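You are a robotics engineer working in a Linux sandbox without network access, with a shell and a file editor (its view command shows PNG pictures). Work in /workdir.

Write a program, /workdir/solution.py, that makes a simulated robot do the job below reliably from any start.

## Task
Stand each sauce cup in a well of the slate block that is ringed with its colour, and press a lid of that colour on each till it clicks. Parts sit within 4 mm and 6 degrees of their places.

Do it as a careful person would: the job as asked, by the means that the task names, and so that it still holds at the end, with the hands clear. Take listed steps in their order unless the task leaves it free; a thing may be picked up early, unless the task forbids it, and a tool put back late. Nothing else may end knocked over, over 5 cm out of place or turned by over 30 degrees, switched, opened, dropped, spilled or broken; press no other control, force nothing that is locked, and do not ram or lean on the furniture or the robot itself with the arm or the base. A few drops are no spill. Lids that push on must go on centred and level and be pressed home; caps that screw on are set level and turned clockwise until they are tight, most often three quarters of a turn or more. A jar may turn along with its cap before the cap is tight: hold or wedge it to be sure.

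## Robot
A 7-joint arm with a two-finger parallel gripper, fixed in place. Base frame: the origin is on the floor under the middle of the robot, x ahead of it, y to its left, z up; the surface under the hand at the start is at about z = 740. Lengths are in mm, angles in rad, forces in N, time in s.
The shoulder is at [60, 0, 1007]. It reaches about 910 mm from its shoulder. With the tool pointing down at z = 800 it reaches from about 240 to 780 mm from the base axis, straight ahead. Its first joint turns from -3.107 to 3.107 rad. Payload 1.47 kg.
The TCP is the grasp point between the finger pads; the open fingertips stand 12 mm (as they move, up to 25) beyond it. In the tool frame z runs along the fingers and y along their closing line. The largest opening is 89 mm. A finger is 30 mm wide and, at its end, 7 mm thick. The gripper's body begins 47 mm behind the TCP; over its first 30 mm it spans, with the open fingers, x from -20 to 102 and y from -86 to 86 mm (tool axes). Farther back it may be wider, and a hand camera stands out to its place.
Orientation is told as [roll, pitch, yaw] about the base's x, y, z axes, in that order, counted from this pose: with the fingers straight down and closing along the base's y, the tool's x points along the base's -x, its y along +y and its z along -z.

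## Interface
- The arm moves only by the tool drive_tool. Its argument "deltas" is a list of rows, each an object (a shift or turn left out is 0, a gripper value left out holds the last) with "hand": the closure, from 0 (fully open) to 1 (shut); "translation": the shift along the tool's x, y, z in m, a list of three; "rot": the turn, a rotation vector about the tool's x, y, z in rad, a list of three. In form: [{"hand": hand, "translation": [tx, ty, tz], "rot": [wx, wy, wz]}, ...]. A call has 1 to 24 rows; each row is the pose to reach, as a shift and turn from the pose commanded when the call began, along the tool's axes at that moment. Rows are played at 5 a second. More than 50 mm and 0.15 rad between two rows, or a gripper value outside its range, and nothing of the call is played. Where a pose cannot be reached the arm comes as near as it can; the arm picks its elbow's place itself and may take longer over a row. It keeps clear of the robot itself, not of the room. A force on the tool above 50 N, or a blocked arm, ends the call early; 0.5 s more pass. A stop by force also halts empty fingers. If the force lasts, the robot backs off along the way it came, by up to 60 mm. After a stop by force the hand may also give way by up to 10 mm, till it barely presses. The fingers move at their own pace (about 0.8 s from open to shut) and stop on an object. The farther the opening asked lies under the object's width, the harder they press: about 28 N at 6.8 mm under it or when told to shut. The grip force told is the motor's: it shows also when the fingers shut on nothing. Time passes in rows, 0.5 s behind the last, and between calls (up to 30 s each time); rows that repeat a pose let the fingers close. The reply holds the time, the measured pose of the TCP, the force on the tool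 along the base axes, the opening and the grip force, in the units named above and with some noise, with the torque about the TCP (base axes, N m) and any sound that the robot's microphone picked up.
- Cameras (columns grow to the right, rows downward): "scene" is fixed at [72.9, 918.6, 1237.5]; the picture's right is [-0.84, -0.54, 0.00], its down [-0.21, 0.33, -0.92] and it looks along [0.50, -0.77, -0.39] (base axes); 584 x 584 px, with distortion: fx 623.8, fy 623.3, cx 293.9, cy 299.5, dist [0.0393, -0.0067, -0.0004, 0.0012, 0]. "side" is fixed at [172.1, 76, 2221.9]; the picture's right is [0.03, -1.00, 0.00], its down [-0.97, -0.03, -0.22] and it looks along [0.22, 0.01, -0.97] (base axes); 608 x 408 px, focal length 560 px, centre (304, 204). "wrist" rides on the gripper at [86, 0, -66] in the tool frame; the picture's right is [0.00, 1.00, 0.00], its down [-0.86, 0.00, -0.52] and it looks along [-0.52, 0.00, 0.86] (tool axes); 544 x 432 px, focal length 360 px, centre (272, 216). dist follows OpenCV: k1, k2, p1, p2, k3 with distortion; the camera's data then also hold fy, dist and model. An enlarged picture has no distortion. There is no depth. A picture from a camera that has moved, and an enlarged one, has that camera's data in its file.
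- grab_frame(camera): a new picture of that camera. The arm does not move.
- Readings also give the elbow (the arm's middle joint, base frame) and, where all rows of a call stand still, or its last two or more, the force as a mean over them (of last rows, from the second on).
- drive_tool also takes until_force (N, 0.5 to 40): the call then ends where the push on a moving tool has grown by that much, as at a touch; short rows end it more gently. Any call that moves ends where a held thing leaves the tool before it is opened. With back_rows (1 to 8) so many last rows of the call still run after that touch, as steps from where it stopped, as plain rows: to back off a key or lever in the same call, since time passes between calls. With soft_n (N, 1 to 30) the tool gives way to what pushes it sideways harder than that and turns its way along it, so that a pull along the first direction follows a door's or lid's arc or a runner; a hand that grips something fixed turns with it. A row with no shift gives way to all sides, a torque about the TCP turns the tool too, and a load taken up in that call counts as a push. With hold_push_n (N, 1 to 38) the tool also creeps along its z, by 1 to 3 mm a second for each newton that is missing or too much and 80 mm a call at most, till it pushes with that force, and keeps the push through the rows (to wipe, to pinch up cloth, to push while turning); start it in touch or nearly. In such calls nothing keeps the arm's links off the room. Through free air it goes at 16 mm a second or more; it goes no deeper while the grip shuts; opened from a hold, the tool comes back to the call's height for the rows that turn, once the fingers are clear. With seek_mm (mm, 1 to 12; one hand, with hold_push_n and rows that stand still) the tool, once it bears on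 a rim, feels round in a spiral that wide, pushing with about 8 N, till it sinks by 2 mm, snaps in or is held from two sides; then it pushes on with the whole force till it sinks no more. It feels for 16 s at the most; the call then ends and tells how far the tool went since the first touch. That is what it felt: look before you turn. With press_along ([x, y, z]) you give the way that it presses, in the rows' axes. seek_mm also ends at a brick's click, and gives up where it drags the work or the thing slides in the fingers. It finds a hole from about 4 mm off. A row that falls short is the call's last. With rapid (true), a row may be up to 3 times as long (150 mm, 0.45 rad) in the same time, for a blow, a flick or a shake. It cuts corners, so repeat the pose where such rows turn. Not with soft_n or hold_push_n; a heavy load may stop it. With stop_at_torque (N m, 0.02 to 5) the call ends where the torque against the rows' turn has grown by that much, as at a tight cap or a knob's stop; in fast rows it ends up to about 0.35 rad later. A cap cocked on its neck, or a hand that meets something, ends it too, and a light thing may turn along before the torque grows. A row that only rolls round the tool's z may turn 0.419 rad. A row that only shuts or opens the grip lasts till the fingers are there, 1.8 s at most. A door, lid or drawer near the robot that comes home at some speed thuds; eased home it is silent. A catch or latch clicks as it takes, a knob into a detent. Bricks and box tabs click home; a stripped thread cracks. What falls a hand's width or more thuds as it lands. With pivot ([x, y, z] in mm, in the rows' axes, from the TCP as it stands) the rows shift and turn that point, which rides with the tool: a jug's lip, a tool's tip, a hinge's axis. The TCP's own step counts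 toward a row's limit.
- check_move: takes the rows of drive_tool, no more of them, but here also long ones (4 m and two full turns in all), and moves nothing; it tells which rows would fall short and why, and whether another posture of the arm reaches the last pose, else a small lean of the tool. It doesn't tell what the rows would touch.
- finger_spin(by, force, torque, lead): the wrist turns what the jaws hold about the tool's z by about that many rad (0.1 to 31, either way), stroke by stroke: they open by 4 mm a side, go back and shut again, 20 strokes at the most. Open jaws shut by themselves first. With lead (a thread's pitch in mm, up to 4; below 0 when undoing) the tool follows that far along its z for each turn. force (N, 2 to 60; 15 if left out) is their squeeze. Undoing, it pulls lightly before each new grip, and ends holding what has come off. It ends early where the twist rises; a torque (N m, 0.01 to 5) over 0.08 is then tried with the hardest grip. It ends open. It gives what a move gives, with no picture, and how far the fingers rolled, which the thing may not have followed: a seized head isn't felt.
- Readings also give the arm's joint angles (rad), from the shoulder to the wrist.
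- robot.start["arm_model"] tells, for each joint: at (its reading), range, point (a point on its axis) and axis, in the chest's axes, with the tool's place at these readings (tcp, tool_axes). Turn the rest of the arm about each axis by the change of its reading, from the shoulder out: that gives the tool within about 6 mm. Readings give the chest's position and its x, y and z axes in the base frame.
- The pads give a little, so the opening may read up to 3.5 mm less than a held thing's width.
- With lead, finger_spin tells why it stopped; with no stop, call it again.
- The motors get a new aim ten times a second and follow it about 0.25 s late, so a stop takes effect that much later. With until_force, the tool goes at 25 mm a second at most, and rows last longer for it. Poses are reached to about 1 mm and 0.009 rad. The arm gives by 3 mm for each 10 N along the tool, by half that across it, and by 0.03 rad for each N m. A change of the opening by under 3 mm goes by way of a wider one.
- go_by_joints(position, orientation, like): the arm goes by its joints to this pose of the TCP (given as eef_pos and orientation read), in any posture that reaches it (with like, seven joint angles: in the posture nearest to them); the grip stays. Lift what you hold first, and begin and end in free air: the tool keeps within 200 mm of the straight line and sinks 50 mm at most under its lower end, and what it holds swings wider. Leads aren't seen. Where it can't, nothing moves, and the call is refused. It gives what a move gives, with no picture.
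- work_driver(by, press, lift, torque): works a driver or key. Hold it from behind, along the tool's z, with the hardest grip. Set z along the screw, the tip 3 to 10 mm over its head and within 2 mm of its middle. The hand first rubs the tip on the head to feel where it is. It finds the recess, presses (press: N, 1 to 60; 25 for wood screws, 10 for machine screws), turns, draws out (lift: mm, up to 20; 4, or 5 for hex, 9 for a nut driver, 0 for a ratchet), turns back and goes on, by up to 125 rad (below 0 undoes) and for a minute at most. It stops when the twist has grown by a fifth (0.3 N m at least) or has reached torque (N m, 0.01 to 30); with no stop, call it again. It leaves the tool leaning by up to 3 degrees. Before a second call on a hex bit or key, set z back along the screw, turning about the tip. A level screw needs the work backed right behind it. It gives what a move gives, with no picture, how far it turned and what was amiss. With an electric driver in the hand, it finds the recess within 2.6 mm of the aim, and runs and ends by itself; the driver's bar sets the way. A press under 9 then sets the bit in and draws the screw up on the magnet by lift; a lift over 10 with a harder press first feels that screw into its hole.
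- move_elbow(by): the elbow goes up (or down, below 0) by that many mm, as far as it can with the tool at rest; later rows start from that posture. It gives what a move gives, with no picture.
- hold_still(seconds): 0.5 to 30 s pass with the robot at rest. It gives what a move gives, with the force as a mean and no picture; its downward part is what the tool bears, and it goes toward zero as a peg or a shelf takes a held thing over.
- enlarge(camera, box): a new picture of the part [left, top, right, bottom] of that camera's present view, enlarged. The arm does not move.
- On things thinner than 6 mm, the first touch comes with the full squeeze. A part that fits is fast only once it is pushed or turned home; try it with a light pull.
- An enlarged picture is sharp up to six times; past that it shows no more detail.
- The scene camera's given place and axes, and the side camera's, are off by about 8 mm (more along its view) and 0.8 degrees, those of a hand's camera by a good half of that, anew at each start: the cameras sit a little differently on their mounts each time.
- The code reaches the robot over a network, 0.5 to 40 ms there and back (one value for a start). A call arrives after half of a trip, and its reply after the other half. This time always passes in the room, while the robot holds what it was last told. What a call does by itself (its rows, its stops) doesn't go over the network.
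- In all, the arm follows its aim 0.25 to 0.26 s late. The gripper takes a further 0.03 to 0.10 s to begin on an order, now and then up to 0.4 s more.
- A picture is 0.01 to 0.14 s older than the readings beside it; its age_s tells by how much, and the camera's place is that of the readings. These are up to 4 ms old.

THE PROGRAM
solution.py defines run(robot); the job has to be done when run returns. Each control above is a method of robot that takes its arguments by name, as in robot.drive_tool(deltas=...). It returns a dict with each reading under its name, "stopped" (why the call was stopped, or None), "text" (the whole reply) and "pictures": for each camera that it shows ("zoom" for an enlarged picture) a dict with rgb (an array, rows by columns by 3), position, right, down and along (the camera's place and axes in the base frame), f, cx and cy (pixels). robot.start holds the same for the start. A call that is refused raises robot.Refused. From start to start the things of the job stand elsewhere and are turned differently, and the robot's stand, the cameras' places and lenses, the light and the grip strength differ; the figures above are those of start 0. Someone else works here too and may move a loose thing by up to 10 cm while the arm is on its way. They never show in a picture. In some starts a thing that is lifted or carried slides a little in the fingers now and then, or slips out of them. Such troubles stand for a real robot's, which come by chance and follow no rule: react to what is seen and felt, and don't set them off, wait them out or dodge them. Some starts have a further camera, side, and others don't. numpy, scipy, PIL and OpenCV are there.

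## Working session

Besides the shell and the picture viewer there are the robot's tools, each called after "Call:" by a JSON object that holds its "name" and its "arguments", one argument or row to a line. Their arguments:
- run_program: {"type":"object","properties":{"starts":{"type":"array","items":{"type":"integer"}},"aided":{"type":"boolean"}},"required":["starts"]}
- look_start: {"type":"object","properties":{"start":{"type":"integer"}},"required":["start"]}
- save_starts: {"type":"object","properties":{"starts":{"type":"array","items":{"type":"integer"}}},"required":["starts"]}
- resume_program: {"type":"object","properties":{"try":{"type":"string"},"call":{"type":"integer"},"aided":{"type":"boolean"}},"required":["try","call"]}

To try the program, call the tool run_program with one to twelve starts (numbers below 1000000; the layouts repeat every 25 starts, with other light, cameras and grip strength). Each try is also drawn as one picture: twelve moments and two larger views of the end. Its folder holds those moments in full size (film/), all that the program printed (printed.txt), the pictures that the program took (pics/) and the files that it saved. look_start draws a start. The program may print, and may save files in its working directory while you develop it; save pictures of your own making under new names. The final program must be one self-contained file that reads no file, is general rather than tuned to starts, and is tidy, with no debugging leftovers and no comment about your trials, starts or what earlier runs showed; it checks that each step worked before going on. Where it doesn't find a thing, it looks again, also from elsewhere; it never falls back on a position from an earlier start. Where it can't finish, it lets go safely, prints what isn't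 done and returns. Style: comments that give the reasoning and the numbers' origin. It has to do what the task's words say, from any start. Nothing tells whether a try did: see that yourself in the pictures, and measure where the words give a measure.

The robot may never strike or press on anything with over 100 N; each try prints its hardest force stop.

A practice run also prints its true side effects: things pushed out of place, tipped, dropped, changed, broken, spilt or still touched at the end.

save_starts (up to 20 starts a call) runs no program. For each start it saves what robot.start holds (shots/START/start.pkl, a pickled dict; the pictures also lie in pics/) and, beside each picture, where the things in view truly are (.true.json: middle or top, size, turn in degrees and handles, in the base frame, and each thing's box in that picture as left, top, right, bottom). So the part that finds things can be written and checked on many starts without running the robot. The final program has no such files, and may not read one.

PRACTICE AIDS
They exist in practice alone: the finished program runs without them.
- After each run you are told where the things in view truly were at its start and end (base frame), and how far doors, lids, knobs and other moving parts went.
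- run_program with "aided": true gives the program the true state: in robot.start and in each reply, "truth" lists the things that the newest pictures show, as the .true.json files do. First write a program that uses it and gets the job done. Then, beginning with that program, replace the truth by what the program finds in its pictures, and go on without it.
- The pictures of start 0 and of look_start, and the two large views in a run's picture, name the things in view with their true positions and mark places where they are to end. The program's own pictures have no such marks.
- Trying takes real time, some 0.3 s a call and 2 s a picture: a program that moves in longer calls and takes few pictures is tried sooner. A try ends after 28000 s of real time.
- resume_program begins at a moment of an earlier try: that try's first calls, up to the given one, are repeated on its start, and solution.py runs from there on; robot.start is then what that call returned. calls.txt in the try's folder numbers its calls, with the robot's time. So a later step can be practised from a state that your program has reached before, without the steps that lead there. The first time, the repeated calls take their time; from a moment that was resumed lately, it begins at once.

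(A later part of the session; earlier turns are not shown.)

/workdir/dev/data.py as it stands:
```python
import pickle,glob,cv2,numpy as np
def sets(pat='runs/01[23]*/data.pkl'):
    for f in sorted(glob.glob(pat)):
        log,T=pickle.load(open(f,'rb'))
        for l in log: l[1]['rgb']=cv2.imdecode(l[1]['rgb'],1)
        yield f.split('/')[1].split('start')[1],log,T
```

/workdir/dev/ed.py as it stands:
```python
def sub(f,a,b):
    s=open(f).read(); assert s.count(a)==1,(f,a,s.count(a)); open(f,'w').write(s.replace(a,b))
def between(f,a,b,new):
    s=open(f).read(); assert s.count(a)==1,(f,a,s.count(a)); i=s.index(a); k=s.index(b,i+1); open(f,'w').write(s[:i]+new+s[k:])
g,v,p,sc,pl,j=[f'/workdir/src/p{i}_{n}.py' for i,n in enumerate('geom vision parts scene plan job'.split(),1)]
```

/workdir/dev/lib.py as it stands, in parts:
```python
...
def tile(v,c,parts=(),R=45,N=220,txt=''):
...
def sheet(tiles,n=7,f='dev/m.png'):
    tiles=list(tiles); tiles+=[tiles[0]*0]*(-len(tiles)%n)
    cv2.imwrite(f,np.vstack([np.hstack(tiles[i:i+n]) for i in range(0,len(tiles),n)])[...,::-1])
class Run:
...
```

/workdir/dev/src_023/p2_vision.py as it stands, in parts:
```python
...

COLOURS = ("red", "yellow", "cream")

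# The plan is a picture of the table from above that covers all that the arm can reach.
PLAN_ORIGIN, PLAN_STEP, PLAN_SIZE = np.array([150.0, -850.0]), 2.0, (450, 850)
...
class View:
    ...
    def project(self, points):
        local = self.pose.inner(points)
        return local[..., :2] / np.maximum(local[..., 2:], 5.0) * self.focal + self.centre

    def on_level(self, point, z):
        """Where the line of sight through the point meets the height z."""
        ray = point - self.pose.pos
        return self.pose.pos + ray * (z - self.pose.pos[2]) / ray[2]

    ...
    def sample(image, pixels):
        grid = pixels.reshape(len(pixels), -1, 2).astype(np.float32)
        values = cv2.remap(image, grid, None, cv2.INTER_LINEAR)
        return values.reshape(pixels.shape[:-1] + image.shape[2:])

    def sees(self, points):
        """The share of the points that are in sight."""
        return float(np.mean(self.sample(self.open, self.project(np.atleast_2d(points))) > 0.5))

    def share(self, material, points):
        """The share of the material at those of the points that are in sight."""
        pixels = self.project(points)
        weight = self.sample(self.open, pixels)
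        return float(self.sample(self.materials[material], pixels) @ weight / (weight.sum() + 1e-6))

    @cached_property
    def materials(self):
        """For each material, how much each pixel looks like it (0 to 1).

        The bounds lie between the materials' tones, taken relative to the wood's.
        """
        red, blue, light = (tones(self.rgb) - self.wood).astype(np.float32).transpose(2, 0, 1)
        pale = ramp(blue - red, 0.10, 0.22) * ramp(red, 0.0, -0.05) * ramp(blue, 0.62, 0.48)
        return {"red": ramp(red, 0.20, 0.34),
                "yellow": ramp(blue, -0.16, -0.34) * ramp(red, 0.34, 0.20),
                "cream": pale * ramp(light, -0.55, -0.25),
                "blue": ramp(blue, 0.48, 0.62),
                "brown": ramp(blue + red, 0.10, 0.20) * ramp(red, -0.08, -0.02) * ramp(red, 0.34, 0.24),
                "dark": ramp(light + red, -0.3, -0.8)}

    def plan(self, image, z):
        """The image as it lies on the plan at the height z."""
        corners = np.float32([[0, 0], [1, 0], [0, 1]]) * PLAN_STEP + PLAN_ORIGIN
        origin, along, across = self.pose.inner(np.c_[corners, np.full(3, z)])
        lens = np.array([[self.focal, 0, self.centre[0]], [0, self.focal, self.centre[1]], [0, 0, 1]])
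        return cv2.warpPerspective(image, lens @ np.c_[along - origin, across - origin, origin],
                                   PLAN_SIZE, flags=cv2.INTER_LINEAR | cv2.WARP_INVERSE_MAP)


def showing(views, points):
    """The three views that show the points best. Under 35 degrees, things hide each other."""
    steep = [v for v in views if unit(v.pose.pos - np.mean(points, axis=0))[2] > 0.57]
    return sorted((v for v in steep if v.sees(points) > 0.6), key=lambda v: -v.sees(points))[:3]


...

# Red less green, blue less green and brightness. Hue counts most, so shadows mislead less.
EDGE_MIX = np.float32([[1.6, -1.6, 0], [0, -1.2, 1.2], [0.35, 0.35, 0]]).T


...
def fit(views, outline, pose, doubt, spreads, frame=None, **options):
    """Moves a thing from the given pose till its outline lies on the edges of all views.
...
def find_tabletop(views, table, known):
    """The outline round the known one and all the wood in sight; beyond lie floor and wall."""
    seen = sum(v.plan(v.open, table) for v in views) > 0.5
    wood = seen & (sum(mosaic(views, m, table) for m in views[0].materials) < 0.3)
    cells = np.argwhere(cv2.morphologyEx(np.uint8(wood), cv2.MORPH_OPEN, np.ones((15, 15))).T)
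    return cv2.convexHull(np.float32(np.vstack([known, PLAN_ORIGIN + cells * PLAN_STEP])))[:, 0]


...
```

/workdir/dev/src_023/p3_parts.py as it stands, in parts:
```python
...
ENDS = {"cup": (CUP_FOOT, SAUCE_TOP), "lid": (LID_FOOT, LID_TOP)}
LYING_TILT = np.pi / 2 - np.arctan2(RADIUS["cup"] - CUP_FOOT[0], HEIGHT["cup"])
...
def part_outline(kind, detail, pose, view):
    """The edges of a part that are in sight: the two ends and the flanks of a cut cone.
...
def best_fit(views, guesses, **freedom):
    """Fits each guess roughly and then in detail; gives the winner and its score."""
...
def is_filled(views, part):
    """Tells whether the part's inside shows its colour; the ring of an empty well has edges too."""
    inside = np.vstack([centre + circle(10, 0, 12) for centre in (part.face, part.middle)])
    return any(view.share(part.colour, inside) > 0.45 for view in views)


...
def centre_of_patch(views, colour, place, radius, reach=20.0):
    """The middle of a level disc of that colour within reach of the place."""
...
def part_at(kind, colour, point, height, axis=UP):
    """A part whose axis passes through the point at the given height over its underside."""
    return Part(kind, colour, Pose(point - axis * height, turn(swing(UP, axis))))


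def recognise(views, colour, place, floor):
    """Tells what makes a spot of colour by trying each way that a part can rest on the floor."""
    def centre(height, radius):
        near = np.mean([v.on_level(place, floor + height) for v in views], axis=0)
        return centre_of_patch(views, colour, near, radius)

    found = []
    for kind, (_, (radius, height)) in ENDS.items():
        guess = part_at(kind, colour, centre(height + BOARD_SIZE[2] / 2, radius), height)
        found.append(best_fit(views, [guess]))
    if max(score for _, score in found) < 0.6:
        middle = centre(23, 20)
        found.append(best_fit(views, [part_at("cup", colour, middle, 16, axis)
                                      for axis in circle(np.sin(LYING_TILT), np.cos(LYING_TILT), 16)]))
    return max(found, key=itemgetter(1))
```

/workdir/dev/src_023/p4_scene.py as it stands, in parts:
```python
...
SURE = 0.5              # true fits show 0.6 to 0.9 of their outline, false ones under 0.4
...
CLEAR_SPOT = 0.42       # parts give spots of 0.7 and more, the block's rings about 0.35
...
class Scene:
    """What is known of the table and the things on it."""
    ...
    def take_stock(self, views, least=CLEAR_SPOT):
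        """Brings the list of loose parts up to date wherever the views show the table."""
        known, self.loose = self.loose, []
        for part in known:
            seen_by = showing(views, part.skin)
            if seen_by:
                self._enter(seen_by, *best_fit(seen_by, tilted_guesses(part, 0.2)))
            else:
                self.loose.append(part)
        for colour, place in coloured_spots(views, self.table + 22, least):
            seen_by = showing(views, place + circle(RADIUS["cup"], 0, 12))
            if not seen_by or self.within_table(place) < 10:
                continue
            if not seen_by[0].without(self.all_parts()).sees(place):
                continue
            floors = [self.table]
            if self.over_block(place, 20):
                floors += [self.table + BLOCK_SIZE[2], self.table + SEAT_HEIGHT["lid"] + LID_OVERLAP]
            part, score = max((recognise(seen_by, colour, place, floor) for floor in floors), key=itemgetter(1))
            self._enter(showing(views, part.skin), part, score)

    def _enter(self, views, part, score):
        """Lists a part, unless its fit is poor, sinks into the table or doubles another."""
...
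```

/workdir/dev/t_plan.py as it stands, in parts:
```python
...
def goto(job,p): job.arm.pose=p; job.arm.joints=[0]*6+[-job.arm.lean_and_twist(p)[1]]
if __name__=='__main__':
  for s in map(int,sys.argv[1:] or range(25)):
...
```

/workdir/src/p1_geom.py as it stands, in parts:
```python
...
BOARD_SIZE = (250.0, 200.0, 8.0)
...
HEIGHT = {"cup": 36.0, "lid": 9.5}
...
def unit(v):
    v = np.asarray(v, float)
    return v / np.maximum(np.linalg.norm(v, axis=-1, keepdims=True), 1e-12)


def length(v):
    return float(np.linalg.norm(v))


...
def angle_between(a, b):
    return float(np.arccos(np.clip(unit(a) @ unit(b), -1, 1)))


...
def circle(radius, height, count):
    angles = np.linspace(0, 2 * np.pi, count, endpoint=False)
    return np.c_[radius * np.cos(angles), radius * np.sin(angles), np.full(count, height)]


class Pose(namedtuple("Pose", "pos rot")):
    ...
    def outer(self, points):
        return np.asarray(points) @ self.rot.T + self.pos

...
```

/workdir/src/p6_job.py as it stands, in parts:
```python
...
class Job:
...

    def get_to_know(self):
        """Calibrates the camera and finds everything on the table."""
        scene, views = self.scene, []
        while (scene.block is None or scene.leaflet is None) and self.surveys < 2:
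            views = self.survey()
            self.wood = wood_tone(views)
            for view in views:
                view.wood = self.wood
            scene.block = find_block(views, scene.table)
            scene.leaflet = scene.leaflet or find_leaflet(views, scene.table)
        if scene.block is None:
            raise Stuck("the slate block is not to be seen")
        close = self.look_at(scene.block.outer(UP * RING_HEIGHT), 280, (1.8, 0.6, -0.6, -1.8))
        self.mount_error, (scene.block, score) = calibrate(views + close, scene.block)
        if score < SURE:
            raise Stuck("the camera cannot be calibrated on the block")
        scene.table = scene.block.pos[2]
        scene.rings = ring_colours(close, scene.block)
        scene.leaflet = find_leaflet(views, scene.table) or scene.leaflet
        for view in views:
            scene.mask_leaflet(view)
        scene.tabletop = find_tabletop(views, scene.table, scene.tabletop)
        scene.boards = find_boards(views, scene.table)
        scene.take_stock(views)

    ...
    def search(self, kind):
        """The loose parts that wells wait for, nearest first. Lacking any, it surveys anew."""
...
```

Call:
{"name": "run_program", "arguments": {
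  "starts": [223,226,229,230,232,234],
  "aided": true
}}

```text
start 223: the program ran to its end; ended at 750 s after 726 calls; force stops 0; side effects: none; picture: runs/025_start223/film.png
truly, at the start (base frame, mm): slate sauce block middle [607.0, 13.0, 754.0], turned -95.0 degrees; tartar sauce cup middle [674.0, 295.0, 766.0], turned 173.0 degrees; hot sauce cup middle [449.0, 72.0, 758.0], turned -87.0 degrees; tartar sauce cup middle [613.0, 410.0, 758.0], turned 88.0 degrees; mustard sauce cup middle [684.0, 422.0, 758.0], turned -76.0 degrees; tartar sauce cup middle [839.0, 313.0, 758.0], turned -21.0 degrees; hot sauce cup middle [685.0, 202.0, 766.0], turned 63.0 degrees; cream cup lid middle [685.0, -344.0, 753.0], turned -90.0 degrees; red cup lid middle [607.0, -377.0, 750.0], turned -2.0 degrees; cream cup lid middle [401.0, -188.0, 745.0], turned -44.0 degrees; yellow cup lid middle [592.0, -185.0, 753.0], turned 44.0 degrees; cream cup lid middle [711.0, -212.0, 753.0], turned 50.0 degrees; red cup lid middle [566.0, -295.0, 753.0], turned 118.0 degrees; blue lid board middle [610.0, -260.0, 744.0], turned -90.0 degrees
truly, at the end (base frame, mm): slate sauce block middle [607.0, 13.0, 754.0], turned -95.0 degrees; tartar sauce cup middle [640.0, -71.0, 770.0], turned 173.0 degrees; hot sauce cup middle [650.0, 9.0, 770.0], turned -88.0 degrees; tartar sauce cup middle [657.0, 91.0, 770.0], turned 88.0 degrees; mustard sauce cup middle [574.0, 99.0, 770.0], turned -76.0 degrees; tartar sauce cup middle [566.0, 17.0, 770.0], turned -21.0 degrees; hot sauce cup middle [559.0, -66.0, 770.0], turned 63.0 degrees; cream cup lid middle [651.0, -125.0, 765.0], turned -87.0 degrees; red cup lid middle [559.0, -66.0, 787.0],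 turned -2.0 degrees; cream cup lid middle [657.0, 91.0, 787.0], turned -44.0 degrees; yellow cup lid middle [574.0, 99.0, 787.0], turned 44.0 degrees; cream cup lid middle [566.0, 17.0, 787.0], turned 51.0 degrees; red cup lid middle [650.0, 9.0, 787.0], turned 119.0 degrees; sauce cup leaflet middle [867.0, 9.0, 873.0], turned -91.0 degrees; brown cup board middle [610.0, 270.0, 744.0], turned -90.0 degrees; blue lid board middle [610.0, -260.0, 744.0], turned -90.0 degrees
Setback: the red cup is no longer where it was.
Setback: the red cup is not in the fingers.
Setback: the cream lid is not in the fingers.
Not in place: a cream lid.
calls 726 pics 150 t 750.4 cpu 73 elbow 1059.9

start 226: the program ran to its end; ended at 575 s after 529 calls; force stops 0; side effects: none; picture: runs/025_start226/film.png
truly, at the start (base frame, mm): slate sauce block middle [592.0, -25.0, 754.0], turned -88.0 degrees; tartar sauce cup middle [712.0, 345.0, 758.0], turned -76.0 degrees; hot sauce cup middle [495.0, 318.0, 766.0], turned -35.0 degrees; tartar sauce cup middle [418.0, 75.0, 758.0], turned -112.0 degrees; mustard sauce cup middle [498.0, 234.0, 766.0], turned 55.0 degrees; tartar sauce cup middle [614.0, 355.0, 761.0], turned -35.0 degrees; hot sauce cup middle [675.0, 244.0, 766.0], turned -29.0 degrees; cream cup lid middle [698.0, -320.0, 753.0], turned 130.0 degrees; red cup lid middle [643.0, -415.0, 752.0], turned -157.0 degrees; cream cup lid middle [697.0, -227.0, 753.0], turned 120.0 degrees; yellow cup lid middle [569.0, -305.0, 753.0], turned 107.0 degrees; cream cup lid middle [420.0, -155.0, 745.0], turned 58.0 degrees; red cup lid middle [490.0, -425.0, 749.0], turned -27.0 degrees; brown cup board middle [610.0, 220.0, 744.0], turned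 -90.0 degrees
truly, at the end (base frame, mm): slate sauce block middle [592.0, -25.0, 754.0], turned -88.0 degrees; tartar sauce cup middle [633.0, -107.0, 770.0], turned -76.0 degrees; hot sauce cup middle [633.0, -23.0, 770.0], turned -35.0 degrees; tartar sauce cup middle [632.0, 58.0, 770.0], turned -111.0 degrees; mustard sauce cup middle [550.0, 57.0, 770.0], turned 56.0 degrees; tartar sauce cup middle [550.0, -25.0, 770.0], turned -75.0 degrees; hot sauce cup middle [555.0, -108.0, 770.0], turned -29.0 degrees; cream cup lid middle [550.0, -25.0, 787.0], turned 130.0 degrees; red cup lid middle [633.0, -23.0, 787.0], turned -156.0 degrees; cream cup lid middle [632.0, 58.0, 787.0], turned 120.0 degrees; yellow cup lid middle [550.0, 57.0, 787.0], turned 107.0 degrees; cream cup lid middle [633.0, -107.0, 787.0], turned 58.0 degrees; red cup lid middle [555.0, -108.0, 787.0], turned 67.0 degrees; sauce cup leaflet middle [857.0, -30.0, 873.0], turned -90.0 degrees; brown cup board middle [610.0, 220.0, 744.0], turned -90.0 degrees; blue lid board middle [614.0, -311.0, 744.0], turned -88.0 degrees
Setback: the cream cup is not in the fingers.
Setback: the fingers met something on the way to the cream cup.
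Setback: the red lid is not in the fingers.
All cups stand in their wells, and all lids have clicked on.
calls 529 pics 99 t 575.2 cpu 28 elbow 1089.9

start 229: the program ran to its end; ended at 516 s after 479 calls; force stops 0; side effects: none; picture: runs/025_start229/film.png
truly, at the start (base frame, mm): slate sauce block middle [604.0, 86.0, 754.0], turned -87.0 degrees; tartar sauce cup middle [722.0, 442.0, 766.0], turned 99.0 degrees; hot sauce cup middle [577.0, 298.0, 766.0], turned -171.0 degrees; tartar sauce cup middle [677.0, 320.0, 766.0], turned -74.0 degrees; mustard sauce cup middle [367.0, 386.0, 758.0], turned 119.0 degrees; tartar sauce cup middle [556.0, 527.0, 758.0], turned -173.0 degrees; hot sauce cup middle [426.0, 256.0, 758.0], turned -122.0 degrees; cream cup lid middle [508.0, -200.0, 753.0], turned 114.0 degrees; red cup lid middle [692.0, -346.0, 745.0], turned -179.0 degrees; cream cup lid middle [428.0, -308.0, 745.0], turned 65.0 degrees; yellow cup lid middle [551.0, -107.0, 753.0], turned 24.0 degrees; cream cup lid middle [758.0, -227.0, 749.0], turned -90.0 degrees; red cup lid middle [380.0, -82.0, 745.0], turned 134.0 degrees; brown cup board middle [610.0, 370.0, 744.0], turned -90.0 degrees
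truly, at the end (base frame, mm): slate sauce block middle [604.0, 86.0, 754.0], turned -87.0 degrees; tartar sauce cup middle [564.0, 84.0, 770.0], turned 99.0 degrees; hot sauce cup middle [568.0, 2.0, 770.0], turned -170.0 degrees; tartar sauce cup middle [650.0, 5.0, 770.0], turned -74.0 degrees; mustard sauce cup middle [560.0, 166.0, 770.0], turned 117.0 degrees; tartar sauce cup middle [643.0, 170.0, 770.0], turned -173.0 degrees; hot sauce cup middle [647.0, 88.0, 770.0], turned -119.0 degrees; cream cup lid middle [643.0, 170.0, 787.0], turned 114.0 degrees; red cup lid middle [568.0, 2.0, 787.0], turned -179.0 degrees; cream cup lid middle [650.0, 5.0, 787.0], turned 50.0 degrees; yellow cup lid middle [560.0, 166.0, 787.0], turned 24.0 degrees; cream cup lid middle [564.0, 84.0, 787.0], turned -90.0 degrees; red cup lid middle [647.0, 88.0, 787.0], turned 133.0 degrees; sauce cup leaflet middle [866.0, 102.0, 873.0], turned -92.0 degrees; brown cup board middle [610.0, 370.0, 744.0], turned -90.0 degrees; blue lid board middle [610.0, -160.0, 744.0], turned -90.0 degrees
Setback: the red cup is not in the fingers.
Setback: the cream lid is not in the fingers.
All cups stand in their wells, and all lids have clicked on.
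calls 479 pics 91 t 516.4 cpu 26 elbow 1088.0

start 230: the program ran to its end; ended at 714 s after 697 calls; force stops 0; side effects: none; picture: runs/025_start230/film.png
truly, at the start (base frame, mm): slate sauce block middle [605.0, 5.0, 754.0], turned -90.0 degrees; tartar sauce cup middle [693.0, 206.0, 766.0], turned -105.0 degrees; hot sauce cup middle [626.0, 394.0, 758.0], turned 67.0 degrees; tartar sauce cup middle [505.0, 175.0, 766.0], turned 156.0 degrees; mustard sauce cup middle [705.0, 443.0, 758.0], turned 169.0 degrees; tartar sauce cup middle [545.0, 442.0, 758.0], turned 14.0 degrees; hot sauce cup middle [369.0, 243.0, 758.0], turned 149.0 degrees; cream cup lid middle [478.0, -294.0, 751.0], turned 101.0 degrees; red cup lid middle [490.0, -381.0, 749.0], turned -121.0 degrees; cream cup lid middle [608.0, -376.0, 750.0], turned 28.0 degrees; yellow cup lid middle [495.0, -178.0, 752.0], turned -100.0 degrees; cream cup lid middle [419.0, 37.0, 745.0], turned 139.0 degrees; red cup lid middle [711.0, -227.0, 753.0], turned -120.0 degrees; brown cup board middle [610.0, 270.0, 744.0], turned -90.0 degrees
truly, at the end (base frame, mm): slate sauce block middle [605.0, 5.0, 754.0], turned -90.0 degrees; tartar sauce cup middle [566.0, 5.0, 770.0], turned -105.0 degrees; hot sauce cup middle [645.0, 10.0, 777.0], turned 62.0 degrees; tartar sauce cup middle [646.0, -76.0, 770.0], turned 156.0 degrees; mustard sauce cup middle [566.0, 87.0, 770.0], turned 169.0 degrees; tartar sauce cup middle [647.0, 86.0, 770.0], turned 14.0 degrees; hot sauce cup middle [565.0, -76.0, 770.0], turned 149.0 degrees; cream cup lid middle [566.0, 5.0, 787.0], turned 101.0 degrees; red cup lid middle [490.0, -381.0, 749.0], turned -121.0 degrees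; cream cup lid middle [646.0, -76.0, 787.0], turned 28.0 degrees; yellow cup lid middle [566.0, 87.0, 787.0], turned -99.0 degrees; cream cup lid middle [647.0, 86.0, 787.0], turned 145.0 degrees; red cup lid middle [565.0, -76.0, 787.0], turned -119.0 degrees; sauce cup leaflet middle [865.0, 5.0, 873.0], turned -90.0 degrees; brown cup board middle [610.0, 270.0, 744.0], turned -90.0 degrees; blue lid board middle [610.0, -260.0, 744.0], turned -90.0 degrees
Setback: the red cup is no longer where it was.
Setback: the red cup is not in the fingers.
Setback: the cream lid is not in the fingers.
Not in place: a red cup, a red lid.
calls 697 pics 145 t 713.8 cpu 68 elbow 1072.4

start 232: the program ran to its end; ended at 632 s after 593 calls; force stops 0; side effects: none; picture: runs/025_start232/film.png
truly, at the start (base frame, mm): slate sauce block middle [416.0, 122.0, 754.0], turned 18.0 degrees; tartar sauce cup middle [337.0, 360.0, 758.0], turned -93.0 degrees; hot sauce cup middle [634.0, 485.0, 762.0], turned 157.0 degrees; tartar sauce cup middle [710.0, 197.0, 758.0], turned -74.0 degrees; mustard sauce cup middle [544.0, 294.0, 766.0], turned -160.0 degrees; tartar sauce cup middle [722.0, 461.0, 766.0], turned -52.0 degrees; hot sauce cup middle [513.0, 481.0, 763.0], turned 67.0 degrees; cream cup lid middle [705.0, -282.0, 749.0], turned 10.0 degrees; red cup lid middle [673.0, 84.0, 745.0], turned 148.0 degrees; cream cup lid middle [737.0, -202.0, 752.0], turned 169.0 degrees; yellow cup lid middle [504.0, -90.0, 753.0], turned -67.0 degrees; cream cup lid middle [638.0, -115.0, 753.0], turned -148.0 degrees; red cup lid middle [521.0, -269.0, 751.0], turned 5.0 degrees; brown cup board middle [610.0, 370.0, 744.0], turned -90.0 degrees
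truly, at the end (base frame, mm): slate sauce block middle [416.0, 122.0, 754.0], turned 18.0 degrees; tartar sauce cup middle [430.0, 84.0, 770.0], turned -92.0 degrees; hot sauce cup middle [404.0, 161.0, 770.0], turned 156.0 degrees; tartar sauce cup middle [327.0, 136.0, 770.0], turned -77.0 degrees; mustard sauce cup middle [353.0, 58.0, 770.0], turned -160.0 degrees; tartar sauce cup middle [482.0, 189.0, 770.0], turned 4.0 degrees; hot sauce cup middle [508.0, 111.0, 770.0], turned 68.0 degrees; cream cup lid middle [430.0, 84.0, 787.0], turned 6.0 degrees; red cup lid middle [404.0, 161.0, 787.0], turned 148.0 degrees; cream cup lid middle [482.0, 189.0, 787.0], turned 170.0 degrees; yellow cup lid middle [353.0, 58.0, 787.0], turned -62.0 degrees; cream cup lid middle [327.0, 136.0, 787.0], turned -147.0 degrees; red cup lid middle [508.0, 111.0, 787.0], turned 2.0 degrees; brown cup board middle [610.0, 370.0, 744.0], turned -90.0 degrees; blue lid board middle [610.0, -160.0, 744.0], turned -90.0 degrees; sauce cup leaflet middle [865.0, 105.0, 873.0], turned -90.0 degrees
Setback: the cream cup is not in the fingers.
Setback: the cream lid is no longer where it was.
Setback: the cream lid is not in the fingers.
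All cups stand in their wells, and all lids have clicked on.
calls 593 pics 114 t 631.8 cpu 34 elbow 1080.1

start 234: the program ran to its end; ended at 923 s after 928 calls; force stops 0; side effects: none; picture: runs/025_start234/film.png
truly, at the start (base frame, mm): slate sauce block middle [535.0, 11.0, 754.0], turned 161.0 degrees; tartar sauce cup middle [495.0, 228.0, 766.0], turned -98.0 degrees; hot sauce cup middle [722.0, 440.0, 758.0], turned -104.0 degrees; tartar sauce cup middle [617.0, 246.0, 766.0], turned 55.0 degrees; mustard sauce cup middle [707.0, 212.0, 766.0], turned 125.0 degrees; tartar sauce cup middle [399.0, 253.0, 758.0], turned 41.0 degrees; hot sauce cup middle [536.0, 372.0, 766.0], turned 82.0 degrees; cream cup lid middle [504.0, -308.0, 753.0], turned 163.0 degrees; red cup lid middle [487.0, -394.0, 745.0], turned 166.0 degrees; cream cup lid middle [695.0, -339.0, 753.0], turned -62.0 degrees; yellow cup lid middle [811.0, -285.0, 745.0], turned -103.0 degrees; cream cup lid middle [702.0, -176.0, 753.0], turned 119.0 degrees; red cup lid middle [602.0, -258.0, 753.0], turned -175.0 degrees; blue lid board middle [610.0, -260.0, 744.0], turned -90.0 degrees
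truly, at the end (base frame, mm): slate sauce block middle [535.0, 11.0, 754.0], turned 161.0 degrees; tartar sauce cup middle [600.0, -55.0, 770.0], turned -98.0 degrees; hot sauce cup middle [368.0, 209.0, 758.0], turned -110.0 degrees; tartar sauce cup middle [471.0, 76.0, 776.0], turned 50.0 degrees; mustard sauce cup middle [628.0, 23.0, 770.0], turned 123.0 degrees; tartar sauce cup middle [446.0, 0.0, 770.0], turned 40.0 degrees; hot sauce cup middle [523.0, -28.0, 770.0], turned 82.0 degrees; cream cup lid middle [600.0, -55.0, 787.0], turned 163.0 degrees; red cup lid middle [523.0, -28.0, 787.0], turned 166.0 degrees; cream cup lid middle [695.0, -339.0, 753.0], turned -62.0 degrees; yellow cup lid middle [628.0, 23.0, 787.0], turned -103.0 degrees; cream cup lid middle [446.0, 0.0, 787.0], turned 119.0 degrees; red cup lid middle [532.0, -86.0, 766.0], turned 169.0 degrees; sauce cup leaflet middle [865.0, 10.0, 873.0], turned -91.0 degrees; brown cup board middle [612.0, 280.0, 744.0], turned -89.0 degrees; blue lid board middle [610.0, -260.0, 744.0], turned -90.0 degrees
Setback: the cream cup is not in the fingers.
Setback: the red cup does not go into its place.
Setback: the red cup does not go into its place.
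Setback: the red cup does not go into its place.
Setback: the red cup does not go into its place.
Setback: the red cup does not go into its place.
Setback: the red cup does not go into its place.
Setback: the red cup does not go into its place.
Setback: the red cup does not go into its place.
Setback: the red cup does not go into its place.
Setback: the red lid is not in the fingers.
Setback: the red cup does not go into its place.
Setback: the red cup does not go into its place.
Setback: the red cup does not go into its place.
Setback: the red cup does not go into its place.
Setback: the red cup does not go into its place.
Not in place: a cream cup, a red cup, a cream lid, a red lid.
calls 928 pics 161 t 923.0 cpu 39 elbow 1063.5
```

```bash
cd /workdir; cat dev/v.py dev/lib.py; for s in 223 230 234; do f=runs/025_start$s/log.txt; echo == $s; grep -n 'INJECT' $f; grep truth $f | awk '$NF>12' | cut -c1-100 | head -5; grep 'weak' $f | cut -c1-90 | sed -n '1,400p' | tail -4;  grep 'survey\|review_block' $f | cut -c1-100 | head -4; done; for s in 226 229 232; do f=runs/025_start$s/log.txt; echo == $s; grep -A6 INJECT $f | grep 'truth\|INJ' | cut -c1-100; done
```

```text
"""dev/v.py RUN cols scale n n n : montage of logged views"""
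from lib import *
r=Run(sys.argv[1]); k=float(sys.argv[3]); T=[]
for i in sys.argv[4:]:
    v=r[int(i)]; im=cv2.resize((v.rgb*(0.75+0.25*v.open[...,None])).astype(np.uint8),None,fx=k,fy=k,interpolation=cv2.INTER_AREA)
    cv2.putText(im,f'V{i} [{v.call}]',(2,14),0,.5,(0,255,255)); T.append(im)
sheet(T,int(sys.argv[2]))
import glob,sys,time
sys.path.insert(0,'/workdir/dev')
from data import *
for f in sorted(glob.glob('/workdir/src/p[1-9]*.py')): exec(compile(open(f).read(),f,'exec'))
np.set_printoptions(suppress=True,precision=2,linewidth=200)
I3=Pose(np.zeros(3),np.eye(3))
def tile(v,c,parts=(),R=45,N=220,txt=''):
    c=np.array(c,float); px=v.project(c); r=R*v.focal/v.pose.inner(c)[2]
    M=np.array([[2*r/N,0,px[0]-r],[0,2*r/N,px[1]-r]])
    src=(v.rgb*(0.6+0.4*v.open[...,None])).astype(np.uint8)
    im=cv2.warpAffine(src,M,(N,N),flags=cv2.INTER_CUBIC|cv2.WARP_INVERSE_MAP)
    for p,col in zip(parts,((0,255,0),(0,255,255),(255,0,255))):
        for q in (v.project(p.pose.outer(part_outline(p.kind,True,p.pose,v)[0]))-px+r)*N/2/r:
            if 0<=q[0]<N-1 and 0<=q[1]<N-1: im[int(round(q[1])),int(round(q[0]))]=col
    cv2.putText(im,txt,(2,12),0,.4,(0,255,255))
    return im
def sheet(tiles,n=7,f='dev/m.png'):
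    tiles=list(tiles); tiles+=[tiles[0]*0]*(-len(tiles)%n)
    cv2.imwrite(f,np.vstack([np.hstack(tiles[i:i+n]) for i in range(0,len(tiles),n)])[...,::-1])
class Run:
    def __init__(s,name):
        s.dir=glob.glob(f'/workdir/runs/{name}')[0]
        s.V,s.wood,e,b,L=pickle.load(open(s.dir+'/views.pkl','rb'))
        s.e=Pose(*e); s.block=b and Pose(*b); s.scene=Scene(); s.scene.leaflet=L and Pose(*L); s.scene.block=s.block
    def __getitem__(s,i):
        n,p,t,o=s.V[i]; p=dict(p); p['rgb']=cv2.imdecode(p['rgb'],1)
        v=View(p,Pose(*t),o,s.e,s.wood); s.scene.mask_leaflet(v); v.call=n; return v
== 223
71:[130] !! INJECT drop red cup [18.8 40.1  0. ]
337:[429] !! INJECT drop cream lid [  8.1 -50.8  -0. ]
[430]       truth cream cup lid (651.0, -125.0, 765.0) 51
[718]    weak red lid [561.8 -60.8 777.9] T2.3 True 0.52
[718]    weak cream cup [229.3 498.3 762.2] T71.4 False 0.23
[718]    weak cream cup [239.  617.  761.3] T66.4 False 0.23
[718]    weak cream cup [661.   89.3 786.6] T21.6 True 0.43
[33] survey [] -> [V0, V1, V2, V3, V4, V5, V6, V7]  0.2s
[294] review_block [] -> None  0.2s
[517] survey [] -> [V90, V91, V92, V93, V94, V95, V96, V97, V98, V99]  0.3s
[550] survey [] -> [V100, V101, V102, V103, V104, V105, V106, V107]  0.2s
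== 230
171:[255] !! INJECT drop red cup [-1.4 14.   0. ]
267:[431] !! INJECT drop cream lid [-66.6  32.8  -0. ]
[1]       truth cream cup lid (478.0, -294.0, 751.0) 14
[1]       truth yellow cup lid (495.0, -178.0, 752.0) 14
[256]       truth hot sauce cup (645.0, 10.0, 777.0) 36
[399]       truth yellow cup lid (496.0, -177.0, 752.0) 15
[400]       truth yellow cup lid (497.0, -174.0, 821.0) 15
[605]    weak cream cup [647.2 -73.2 791.6] T29.9 True 0.39
[656]    weak red lid [650.    7.1 771.7] T10.1 True 0.48
[689]    weak red lid [649.9   9.3 773.3] T19.4 True 0.45
[689]    weak cream cup [650.5  84.7 785.9] T20.4 True 0.40
[33] survey [] -> [V0, V1, V2, V3, V4, V5, V6, V7]  0.2s
[312] survey [] -> [V54, V55, V56, V57, V58, V59, V60, V61, V62, V63]  0.2s
[345] survey [] -> [V64, V65, V66, V67, V68, V69, V70, V71]  0.2s
[353] review_block [] -> None  0.2s
== 234
85:[130] !! INJECT drop cream cup [41.3 59.  -0. ]
500:[605] !! INJECT drop red lid [ 15.9 -46.2  -0. ]
[131]       truth tartar sauce cup (472.0, 72.0, 777.0) 49
[231]       truth tartar sauce cup (472.0, 72.0, 777.0) 48
[266]       truth tartar sauce cup (472.0, 72.0, 777.0) 50
[383]       truth tartar sauce cup (473.0, 72.0, 777.0) 48
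[421]       truth tartar sauce cup (473.0, 72.0, 777.0) 49
[144]    weak cream cup [474.5  64.1 757.5] T25.0 True 0.26
[144]    weak cream cup [481.   73.1 788.4] T79.6 True 0.38
[619]    weak red lid [531.4 -77.7 744.4] T12.1 True 0.22
[619]    weak red cup [562.7 -50.8 810. ] T0.7 True 0.43
[33] survey [] -> [V0, V1, V2, V3, V4, V5, V6, V7]  0.2s
[556] review_block [] -> None  0.3s
[715] review_block [] -> None  0.3s
[920] review_block [] -> None  0.3s
== 226
[73] !! INJECT drop cream cup [-52.3  43.8   0. ]
[74]       truth tartar sauce cup (587.0, -52.0, 786.0) 0
[487] !! INJECT drop red lid [-14.7 -67.    0. ]
[488]       truth red cup lid (545.0, -201.0, 750.0) 11
[489]       truth red cup lid (545.0, -201.0, 750.0) 12
== 229
[103] !! INJECT drop red cup [-13.  10.   0.]
[104]       truth hot sauce cup (636.0, 101.0, 786.0) 11
[409] !! INJECT drop cream lid [-32.3 -45.5  -0. ]
[410]       truth cream cup lid (618.0, -38.0, 773.0) 0
== 232
[220] !! INJECT drop cream cup [33.1 38.1 -0. ]
[221]       truth tartar sauce cup (579.0, 198.0, 761.0) 80
[499] !! INJECT drop cream lid [ 40.4 -56.8   0. ]
[500]       truth cream cup lid (470.0, 31.0, 760.0) 36
```

```bash
cd /workdir; cat > dev/t_drop.py <<'E'
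from lib import *
cases=[('025_start223',(651,-125,765),430),('025_start230',(645,10,777),256),('025_start234',(472,72,777),131),('025_start234',(532,-86,766),606)]
T=[]
for name,c,n0 in cases:
    r=Run(name); got=[]
    for i,(n,*_) in enumerate(r.V):
        if n>n0:
            v=r[i]; d=unit(v.pose.pos-c)
            if v.sees(c+circle(30,0,12))>.9 and d[2]>.57 and all(angle_between(d,e)>.3 for e in got) and len(got)<6:
                got.append(d); T.append(tile(v,c,R=60,N=200,txt=f'V{i} {length(v.pose.pos-c):.0f}'))
    T+=[T[0]*0]*(-len(T)%6)
sheet(T,6)
E
python3 dev/t_drop.py; f=runs/025_start234/log.txt; n=$(grep -n 'does not go' $f | head -1 | cut -d: -f1); head -$n $f | tail -22 | cut -c1-200
```

```text
[220]    fit [V44] 1 red cup [721.3 439.2 758.4] T1.5 d [ 0.1 -0.5 -0.4] 0.91
[221] feel [[716.9 435.9 804. ] lean23 tw-0.07 sl25, 4.00, 5] -> False at [717.4 435.6 803.1] F [-1.2 -0.3  0.4] [] op 64.5 0.0s
[222] feel [[716.7 436.2 792. ] lean23 tw-0.07 sl25, 4.00, 3] -> False at [716.7 436.2 792.1] F [ 0.3  0.1 -0.7] [] op 64.5 0.0s
[224]    fit [V45] 1 red cup [721.3 439.3 758.4] T0.9 d [-0.1 -0.3 -0.5] 0.94
[226]       truth hot sauce cup (722.0, 438.0, 827.0) 0
[226] pick [red cup [721.1 439.7 758.8] T2.1] -> None held [-3.6  0.1 23.1] ax [ 22.5  -0.8 -52.7] op 48.0 J [ 0.6  1.   0.   0.9 -0.   0.8  0.1] 0.3s
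[228]       truth hot sauce cup (474.0, 77.0, 827.0) 1
[230]    fit [V46] 1 red cup [473.7  75.9 825.9] T1.6 d [ 0.3 -0.5 -1.2] 0.89
[230] measure_held [V46] -> None held [-4.1  0.7 24.2] ax [ 23.9  -1.4 -52.1] op 48.0 J [ 0.  -0.2  0.1  2.7  0.6  0.3 -0.9] 0.0s
[230]    block 0.97 1.00 [535.   10.2 740.2]
[230] aim [4] -> Hold([465.6  73.  805.3] lean25 tw0.34 sl400 op59.0 way1)  0.1s
[231]       truth hot sauce cup (475.0, 76.0, 825.0) 1
[231]       truth tartar sauce cup (472.0, 72.0, 777.0) 48
[231] feel [[465.6  73.  833.3] lean25 tw0.34 sl399, 4.00, 5] -> True at [469.   72.6 859.9] F [0.  0.5 1.1] [] op 48.0 0.0s
[233]       truth hot sauce cup (471.0, 76.0, 828.0) 2
[235]    fit [V47] 1 red cup [470.6  74.9 827.5] T0.2 d [ 0.  0. -0.] 0.91
[235] measure_held [V47] -> None held [-4.1  0.7 24.2] ax [ 23.8  -1.6 -52.1] op 48.0 J [ 0.1 -0.2  0.1  2.7  0.7  0.3 -1. ] 0.0s
[235]    block 0.97 1.00 [534.9  10.2 740.2]
[235] aim [4] -> Hold([465.6  72.9 805.3] lean25 tw0.34 sl399 op59.0 way1)  0.1s
[236]       truth hot sauce cup (472.0, 75.0, 825.0) 2
[236] feel [[465.6  72.9 833.3] lean25 tw0.34 sl398, 4.00, 5] -> True at [466.1  70.9 859.9] F [0.4 0.1 0.1] [] op 48.0 0.0s
[236] !! stand_cup the red cup does not go into its place
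```

View /workdir/dev/m.png

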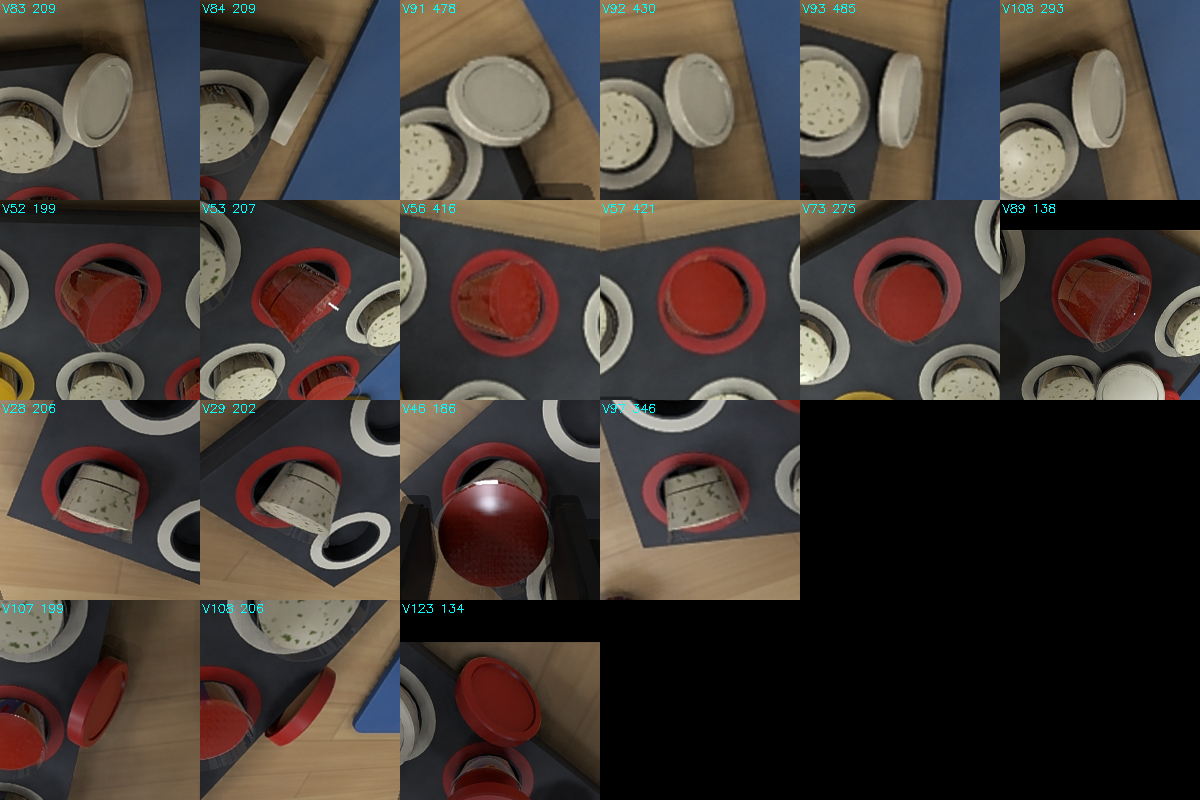

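```bash
cd /workdir/dev; python3 - <<'E'
from ed import *
sub(v,'''    def plan(self, image, z):''','''    @cached_property
    def slopes(self):
        """The products xx, xy and yy of the picture's slopes, scaled so that any clear edge gives 1."""
        mixed = cv2.GaussianBlur(np.log(self.rgb + 25), (0, 0), 1.2) @ EDGE_MIX
        dy, dx = np.gradient(mixed, axis=(0, 1))
        products = np.dstack([(a * b).sum(axis=2) for a, b in ((dx, dx), (dx, dy), (dy, dy))])
        return products / (products[..., :1] + products[..., 2:] + 0.025 ** 2)

    def plan(self, image, z):''')
s=open(v).read()
blk='''# Red less green, blue less green and brightness. Hue counts most, so shadows mislead less.
EDGE_MIX = np.float32([[1.6, -1.6, 0], [0, -1.2, 1.2], [0.35, 0.35, 0]]).T
'''
sub(v,'\n'+blk,'')
sub(v,'''COLOURS = ("red", "yellow", "cream")
''','''COLOURS = ("red", "yellow", "cream")

'''+blk)
s=open(p).read(); i=s.index('def recognise(')
open(p,'w').write(s[:i]+'''def tumbled_guesses(views, kind, colour, place, table):
    """The likeliest poses of a part that lies or leans in any way near the place.

    Steps of 3 mm and 15 degrees leave no pose beyond the reach of a fit.
    """
    ticks = range(-18, 19, 3)
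    middles = np.vstack([np.mean([v.on_level(place, table + height) for v in views], axis=0)
                         + list(product(ticks, ticks, [0])) for height in range(10, 66, 5)])
    centres = [v.project(middles)[:, None].astype(np.float32) for v in views]
    axes = np.vstack([circle(np.sin(tilt), np.cos(tilt), 1 + int(22 * np.sin(tilt)))
                      for tilt in np.linspace(0, LYING_TILT, 6)])
    guesses = []
    for axis in axes:
        pose, scores = part_at(kind, colour, place, HEIGHT[kind] / 2, axis).pose, 0
        for view, centre in zip(views, centres):
            points, tangents = (a[::2] for a in part_outline(kind, "silhouette", pose, view))
            rim, onward = (np.float32(view.project(pose.outer(q)) - view.project(place))
                           for q in (points, points + tangents))
            x, y = unit(onward - rim).T
            edges = view.sample(view.slopes, centre + rim).reshape(len(middles), -1)
            inside = view.sample(view.materials[colour], centre + 0.8 * rim[::2])
            scores += edges @ np.c_[y * y, -2 * x * y, x * x].ravel() / len(rim) * inside.mean(axis=1)
        guesses.append((scores.max(), middles[scores.argmax()], axis))
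    return [part_at(kind, colour, middle, HEIGHT[kind] / 2, axis)
            for _, middle, axis in sorted(guesses, key=itemgetter(0))[-8:]]


def recognise(views, colour, place, table):
    """Tells what makes a spot of colour. Most parts stand upright, so that is tried first."""
    found = []
    for kind, (_, (radius, height)) in ENDS.items():
        level = table + height + BOARD_SIZE[2] / 2
        near = np.mean([v.on_level(place, level) for v in views], axis=0)
        face = centre_of_patch(views, colour, near, radius)
        found.append(best_fit(views, [part_at(kind, colour, face, height)]))
    if max(score for _, score in found) < 0.6:
        found += [best_fit(views, tumbled_guesses(views, kind, colour, place, table)) for kind in ENDS]
    return max(found, key=itemgetter(1))
''')
between(sc,'''            floors = [self.table]''','''            self._enter(showing(views, part.skin)''','''            part, score = recognise(seen_by, colour, place, self.table)
''')
E
cat > t_replay.py <<'E'
"""replays take_stock on logged view sets with an empty loose list; compares with the truth of the moment"""
from lib import *
import re
COL={'tartar':'cream','hot':'red','mustard':'yellow'}
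def replay(name,only=None):
    r=Run(name); L=open(r.dir+'/log.txt').read().splitlines(); sc=r.scene; sc.table=r.block.pos[2]
    sc.rings=eval(re.search(r"\['.*'\]",[l for l in L if 'get_to_know' in l][0]).group(0))
    sc.tabletop=find_tabletop([r[i] for i in range(8)],sc.table,sc.tabletop)
    T=[]
    for l in L:
        m=re.match(r'\[(\d+)\]\s+truth (\w+) .*(cup|lid) \((.*)\) (\d+)',l)
        if m: T.append((int(m[1]),COL.get(m[2],m[2]),m[3],np.array(eval(m[4])),int(m[5])))
    for l in L:
        m=re.match(r'\[(\d+)\] take_stock \[\[(.*?)\](, [\d.]+)?',l)
        if m: yield r,int(m[1]),[int(x) for x in re.findall(r'\d+',m[2])],float(m[3][2:]) if m[3] else CLEAR_SPOT,T
if __name__=='__main__':
  used=[0]; tg=tumbled_guesses; import lib
  def tg2(*a): used[0]=1; return tg(*a)
  lib.tumbled_guesses=tg2
  for name in sys.argv[1:]:
   for d in sorted(glob.glob('/workdir/runs/'+name)):
    n_t=0;t0=time.time(); seen=set(); cnt=0
    for r,n,ids,least,T in replay(d.split('/')[-1]):
        if len(ids)>4:
            cnt+=1
            if cnt>3: continue
        sc=r.scene; sc.loose=[]; sc.placed={}; views=[r[i] for i in ids]
        def en(vs,part,score):
            global n_t
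            if used[0]:
                n_t+=1
                c=[t for t in T if t[0]<=n and t[1]==part.colour]; t=min(c,key=lambda t:length(t[3]-part.middle)); e=length(t[3]-part.middle)
                acc=score>=SURE and is_filled(vs,part); ok=e<8 and t[2]==part.kind and abs(t[4]-np.degrees(part.tilt))<12
                if acc and not ok or t[4]>25 and e<30: print('  ',n,len(ids),len(vs),'ACC' if acc else 'rej','ok ' if ok else 'BAD',part,part.middle.round(),f'T{np.degrees(part.tilt):.0f} s{score:.2f} | {t[2]} T{t[4]} e{e:.0f}')
            used[0]=0; Scene._enter(sc,vs,part,score)
        sc._enter=en; sc.take_stock(views,least)
    print(d[-12:],n_t,f'{time.time()-t0:.0f}s')
E
cd ..; timeout 560 python3 dev/t_replay.py 025_start223 025_start230 > /tmp/a.txt & timeout 560 python3 /workdir/dev/t_replay.py 025_start234 025_start232 > /tmp/b.txt; wait; cat /tmp/a.txt /tmp/b.txt
```

```text
   443 2 2 ACC ok  cream lid [ 652. -126.  767.] T51 s0.58 | lid T51 e2
   443 2 2 ACC BAD red cup [670. -15. 802.] T14 s0.59 | lid T1 e31
   517 10 3 ACC BAD red cup [561. -66. 776.] T13 s0.70 | cup T0 e7
   517 10 3 ACC ok  cream lid [ 651. -125.  766.] T50 s0.59 | lid T51 e1
   550 8 3 ACC BAD cream lid [567.  17. 788.] T0 s0.61 | cup T1 e1
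   550 8 3 ACC BAD red cup [558. -68. 782.] T8 s0.73 | lid T0 e5
   550 8 3 ACC BAD yellow cup [577.  99. 777.] T16 s0.72 | cup T0 e7
   550 8 3 ACC ok  cream lid [ 650. -125.  767.] T50 s0.55 | lid T51 e2
   550 8 3 ACC BAD yellow cup [576.  96. 783.] T15 s0.70 | lid T0 e5
   550 8 3 ACC BAD red cup [654.   8. 790.] T35 s0.52 | cup T1 e5
025_start223 22 41s
   269 2 2 ACC ok  red cup [645.  10. 778.] T35 s0.66 | cup T36 e1
   312 10 3 ACC ok  red cup [645.  10. 775.] T37 s0.74 | cup T36 e2
   312 10 3 ACC BAD yellow cup [566.  91. 775.] T20 s0.64 | cup T1 e6
   345 8 3 ACC ok  red cup [645.  10. 776.] T35 s0.73 | cup T36 e1
   345 8 3 ACC BAD red cup [568. -76. 771.] T14 s0.73 | cup T2 e3
   345 8 3 ACC BAD yellow cup [567.  87. 770.] T17 s0.77 | cup T1 e2
   345 8 1 ACC BAD cream cup [1019.  345.  739.] T42 s0.71 | cup T0 e356
   389 2 2 ACC BAD red cup [564. -87. 791.] T7 s0.67 | lid T0 e11
   445 2 2 ACC ok  red cup [645.  10. 778.] T37 s0.82 | cup T36 e1
   445 2 2 ACC ok  cream lid [580. -43. 788.] T32 s0.72 | lid T32 e1
025_start230 20 38s
   144 2 2 ACC ok  cream cup [472.  71. 777.] T48 s0.69 | cup T49 e1
   619 2 2 ACC ok  red lid [531. -86. 767.] T59 s0.58 | lid T59 e1
025_start234 4 16s
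   234 2 2 ACC ok  cream cup [579. 198. 761.] T80 s0.73 | cup T80 e0
   234 2 1 ACC BAD red cup [523. 139. 802.] T26 s0.62 | cup T2 e33
   234 2 1 ACC BAD red cup [388. 150. 757.] T67 s0.51 | cup T1 e23
   245 2 2 ACC ok  cream cup [578. 198. 761.] T80 s0.67 | cup T80 e1
   513 2 2 ACC ok  cream lid [470.  31. 760.] T36 s0.68 | lid T36 e1
   556 10 3 ACC BAD red cup [508. 110. 786.] T8 s0.75 | lid T1 e2
   565 2 2 ACC ok  cream lid [470.  31. 761.] T36 s0.71 | lid T36 e1
   565 2 2 ACC BAD red cup [424. 154. 793.] T16 s0.61 | lid T0 e22
025_start232 20 32s
```

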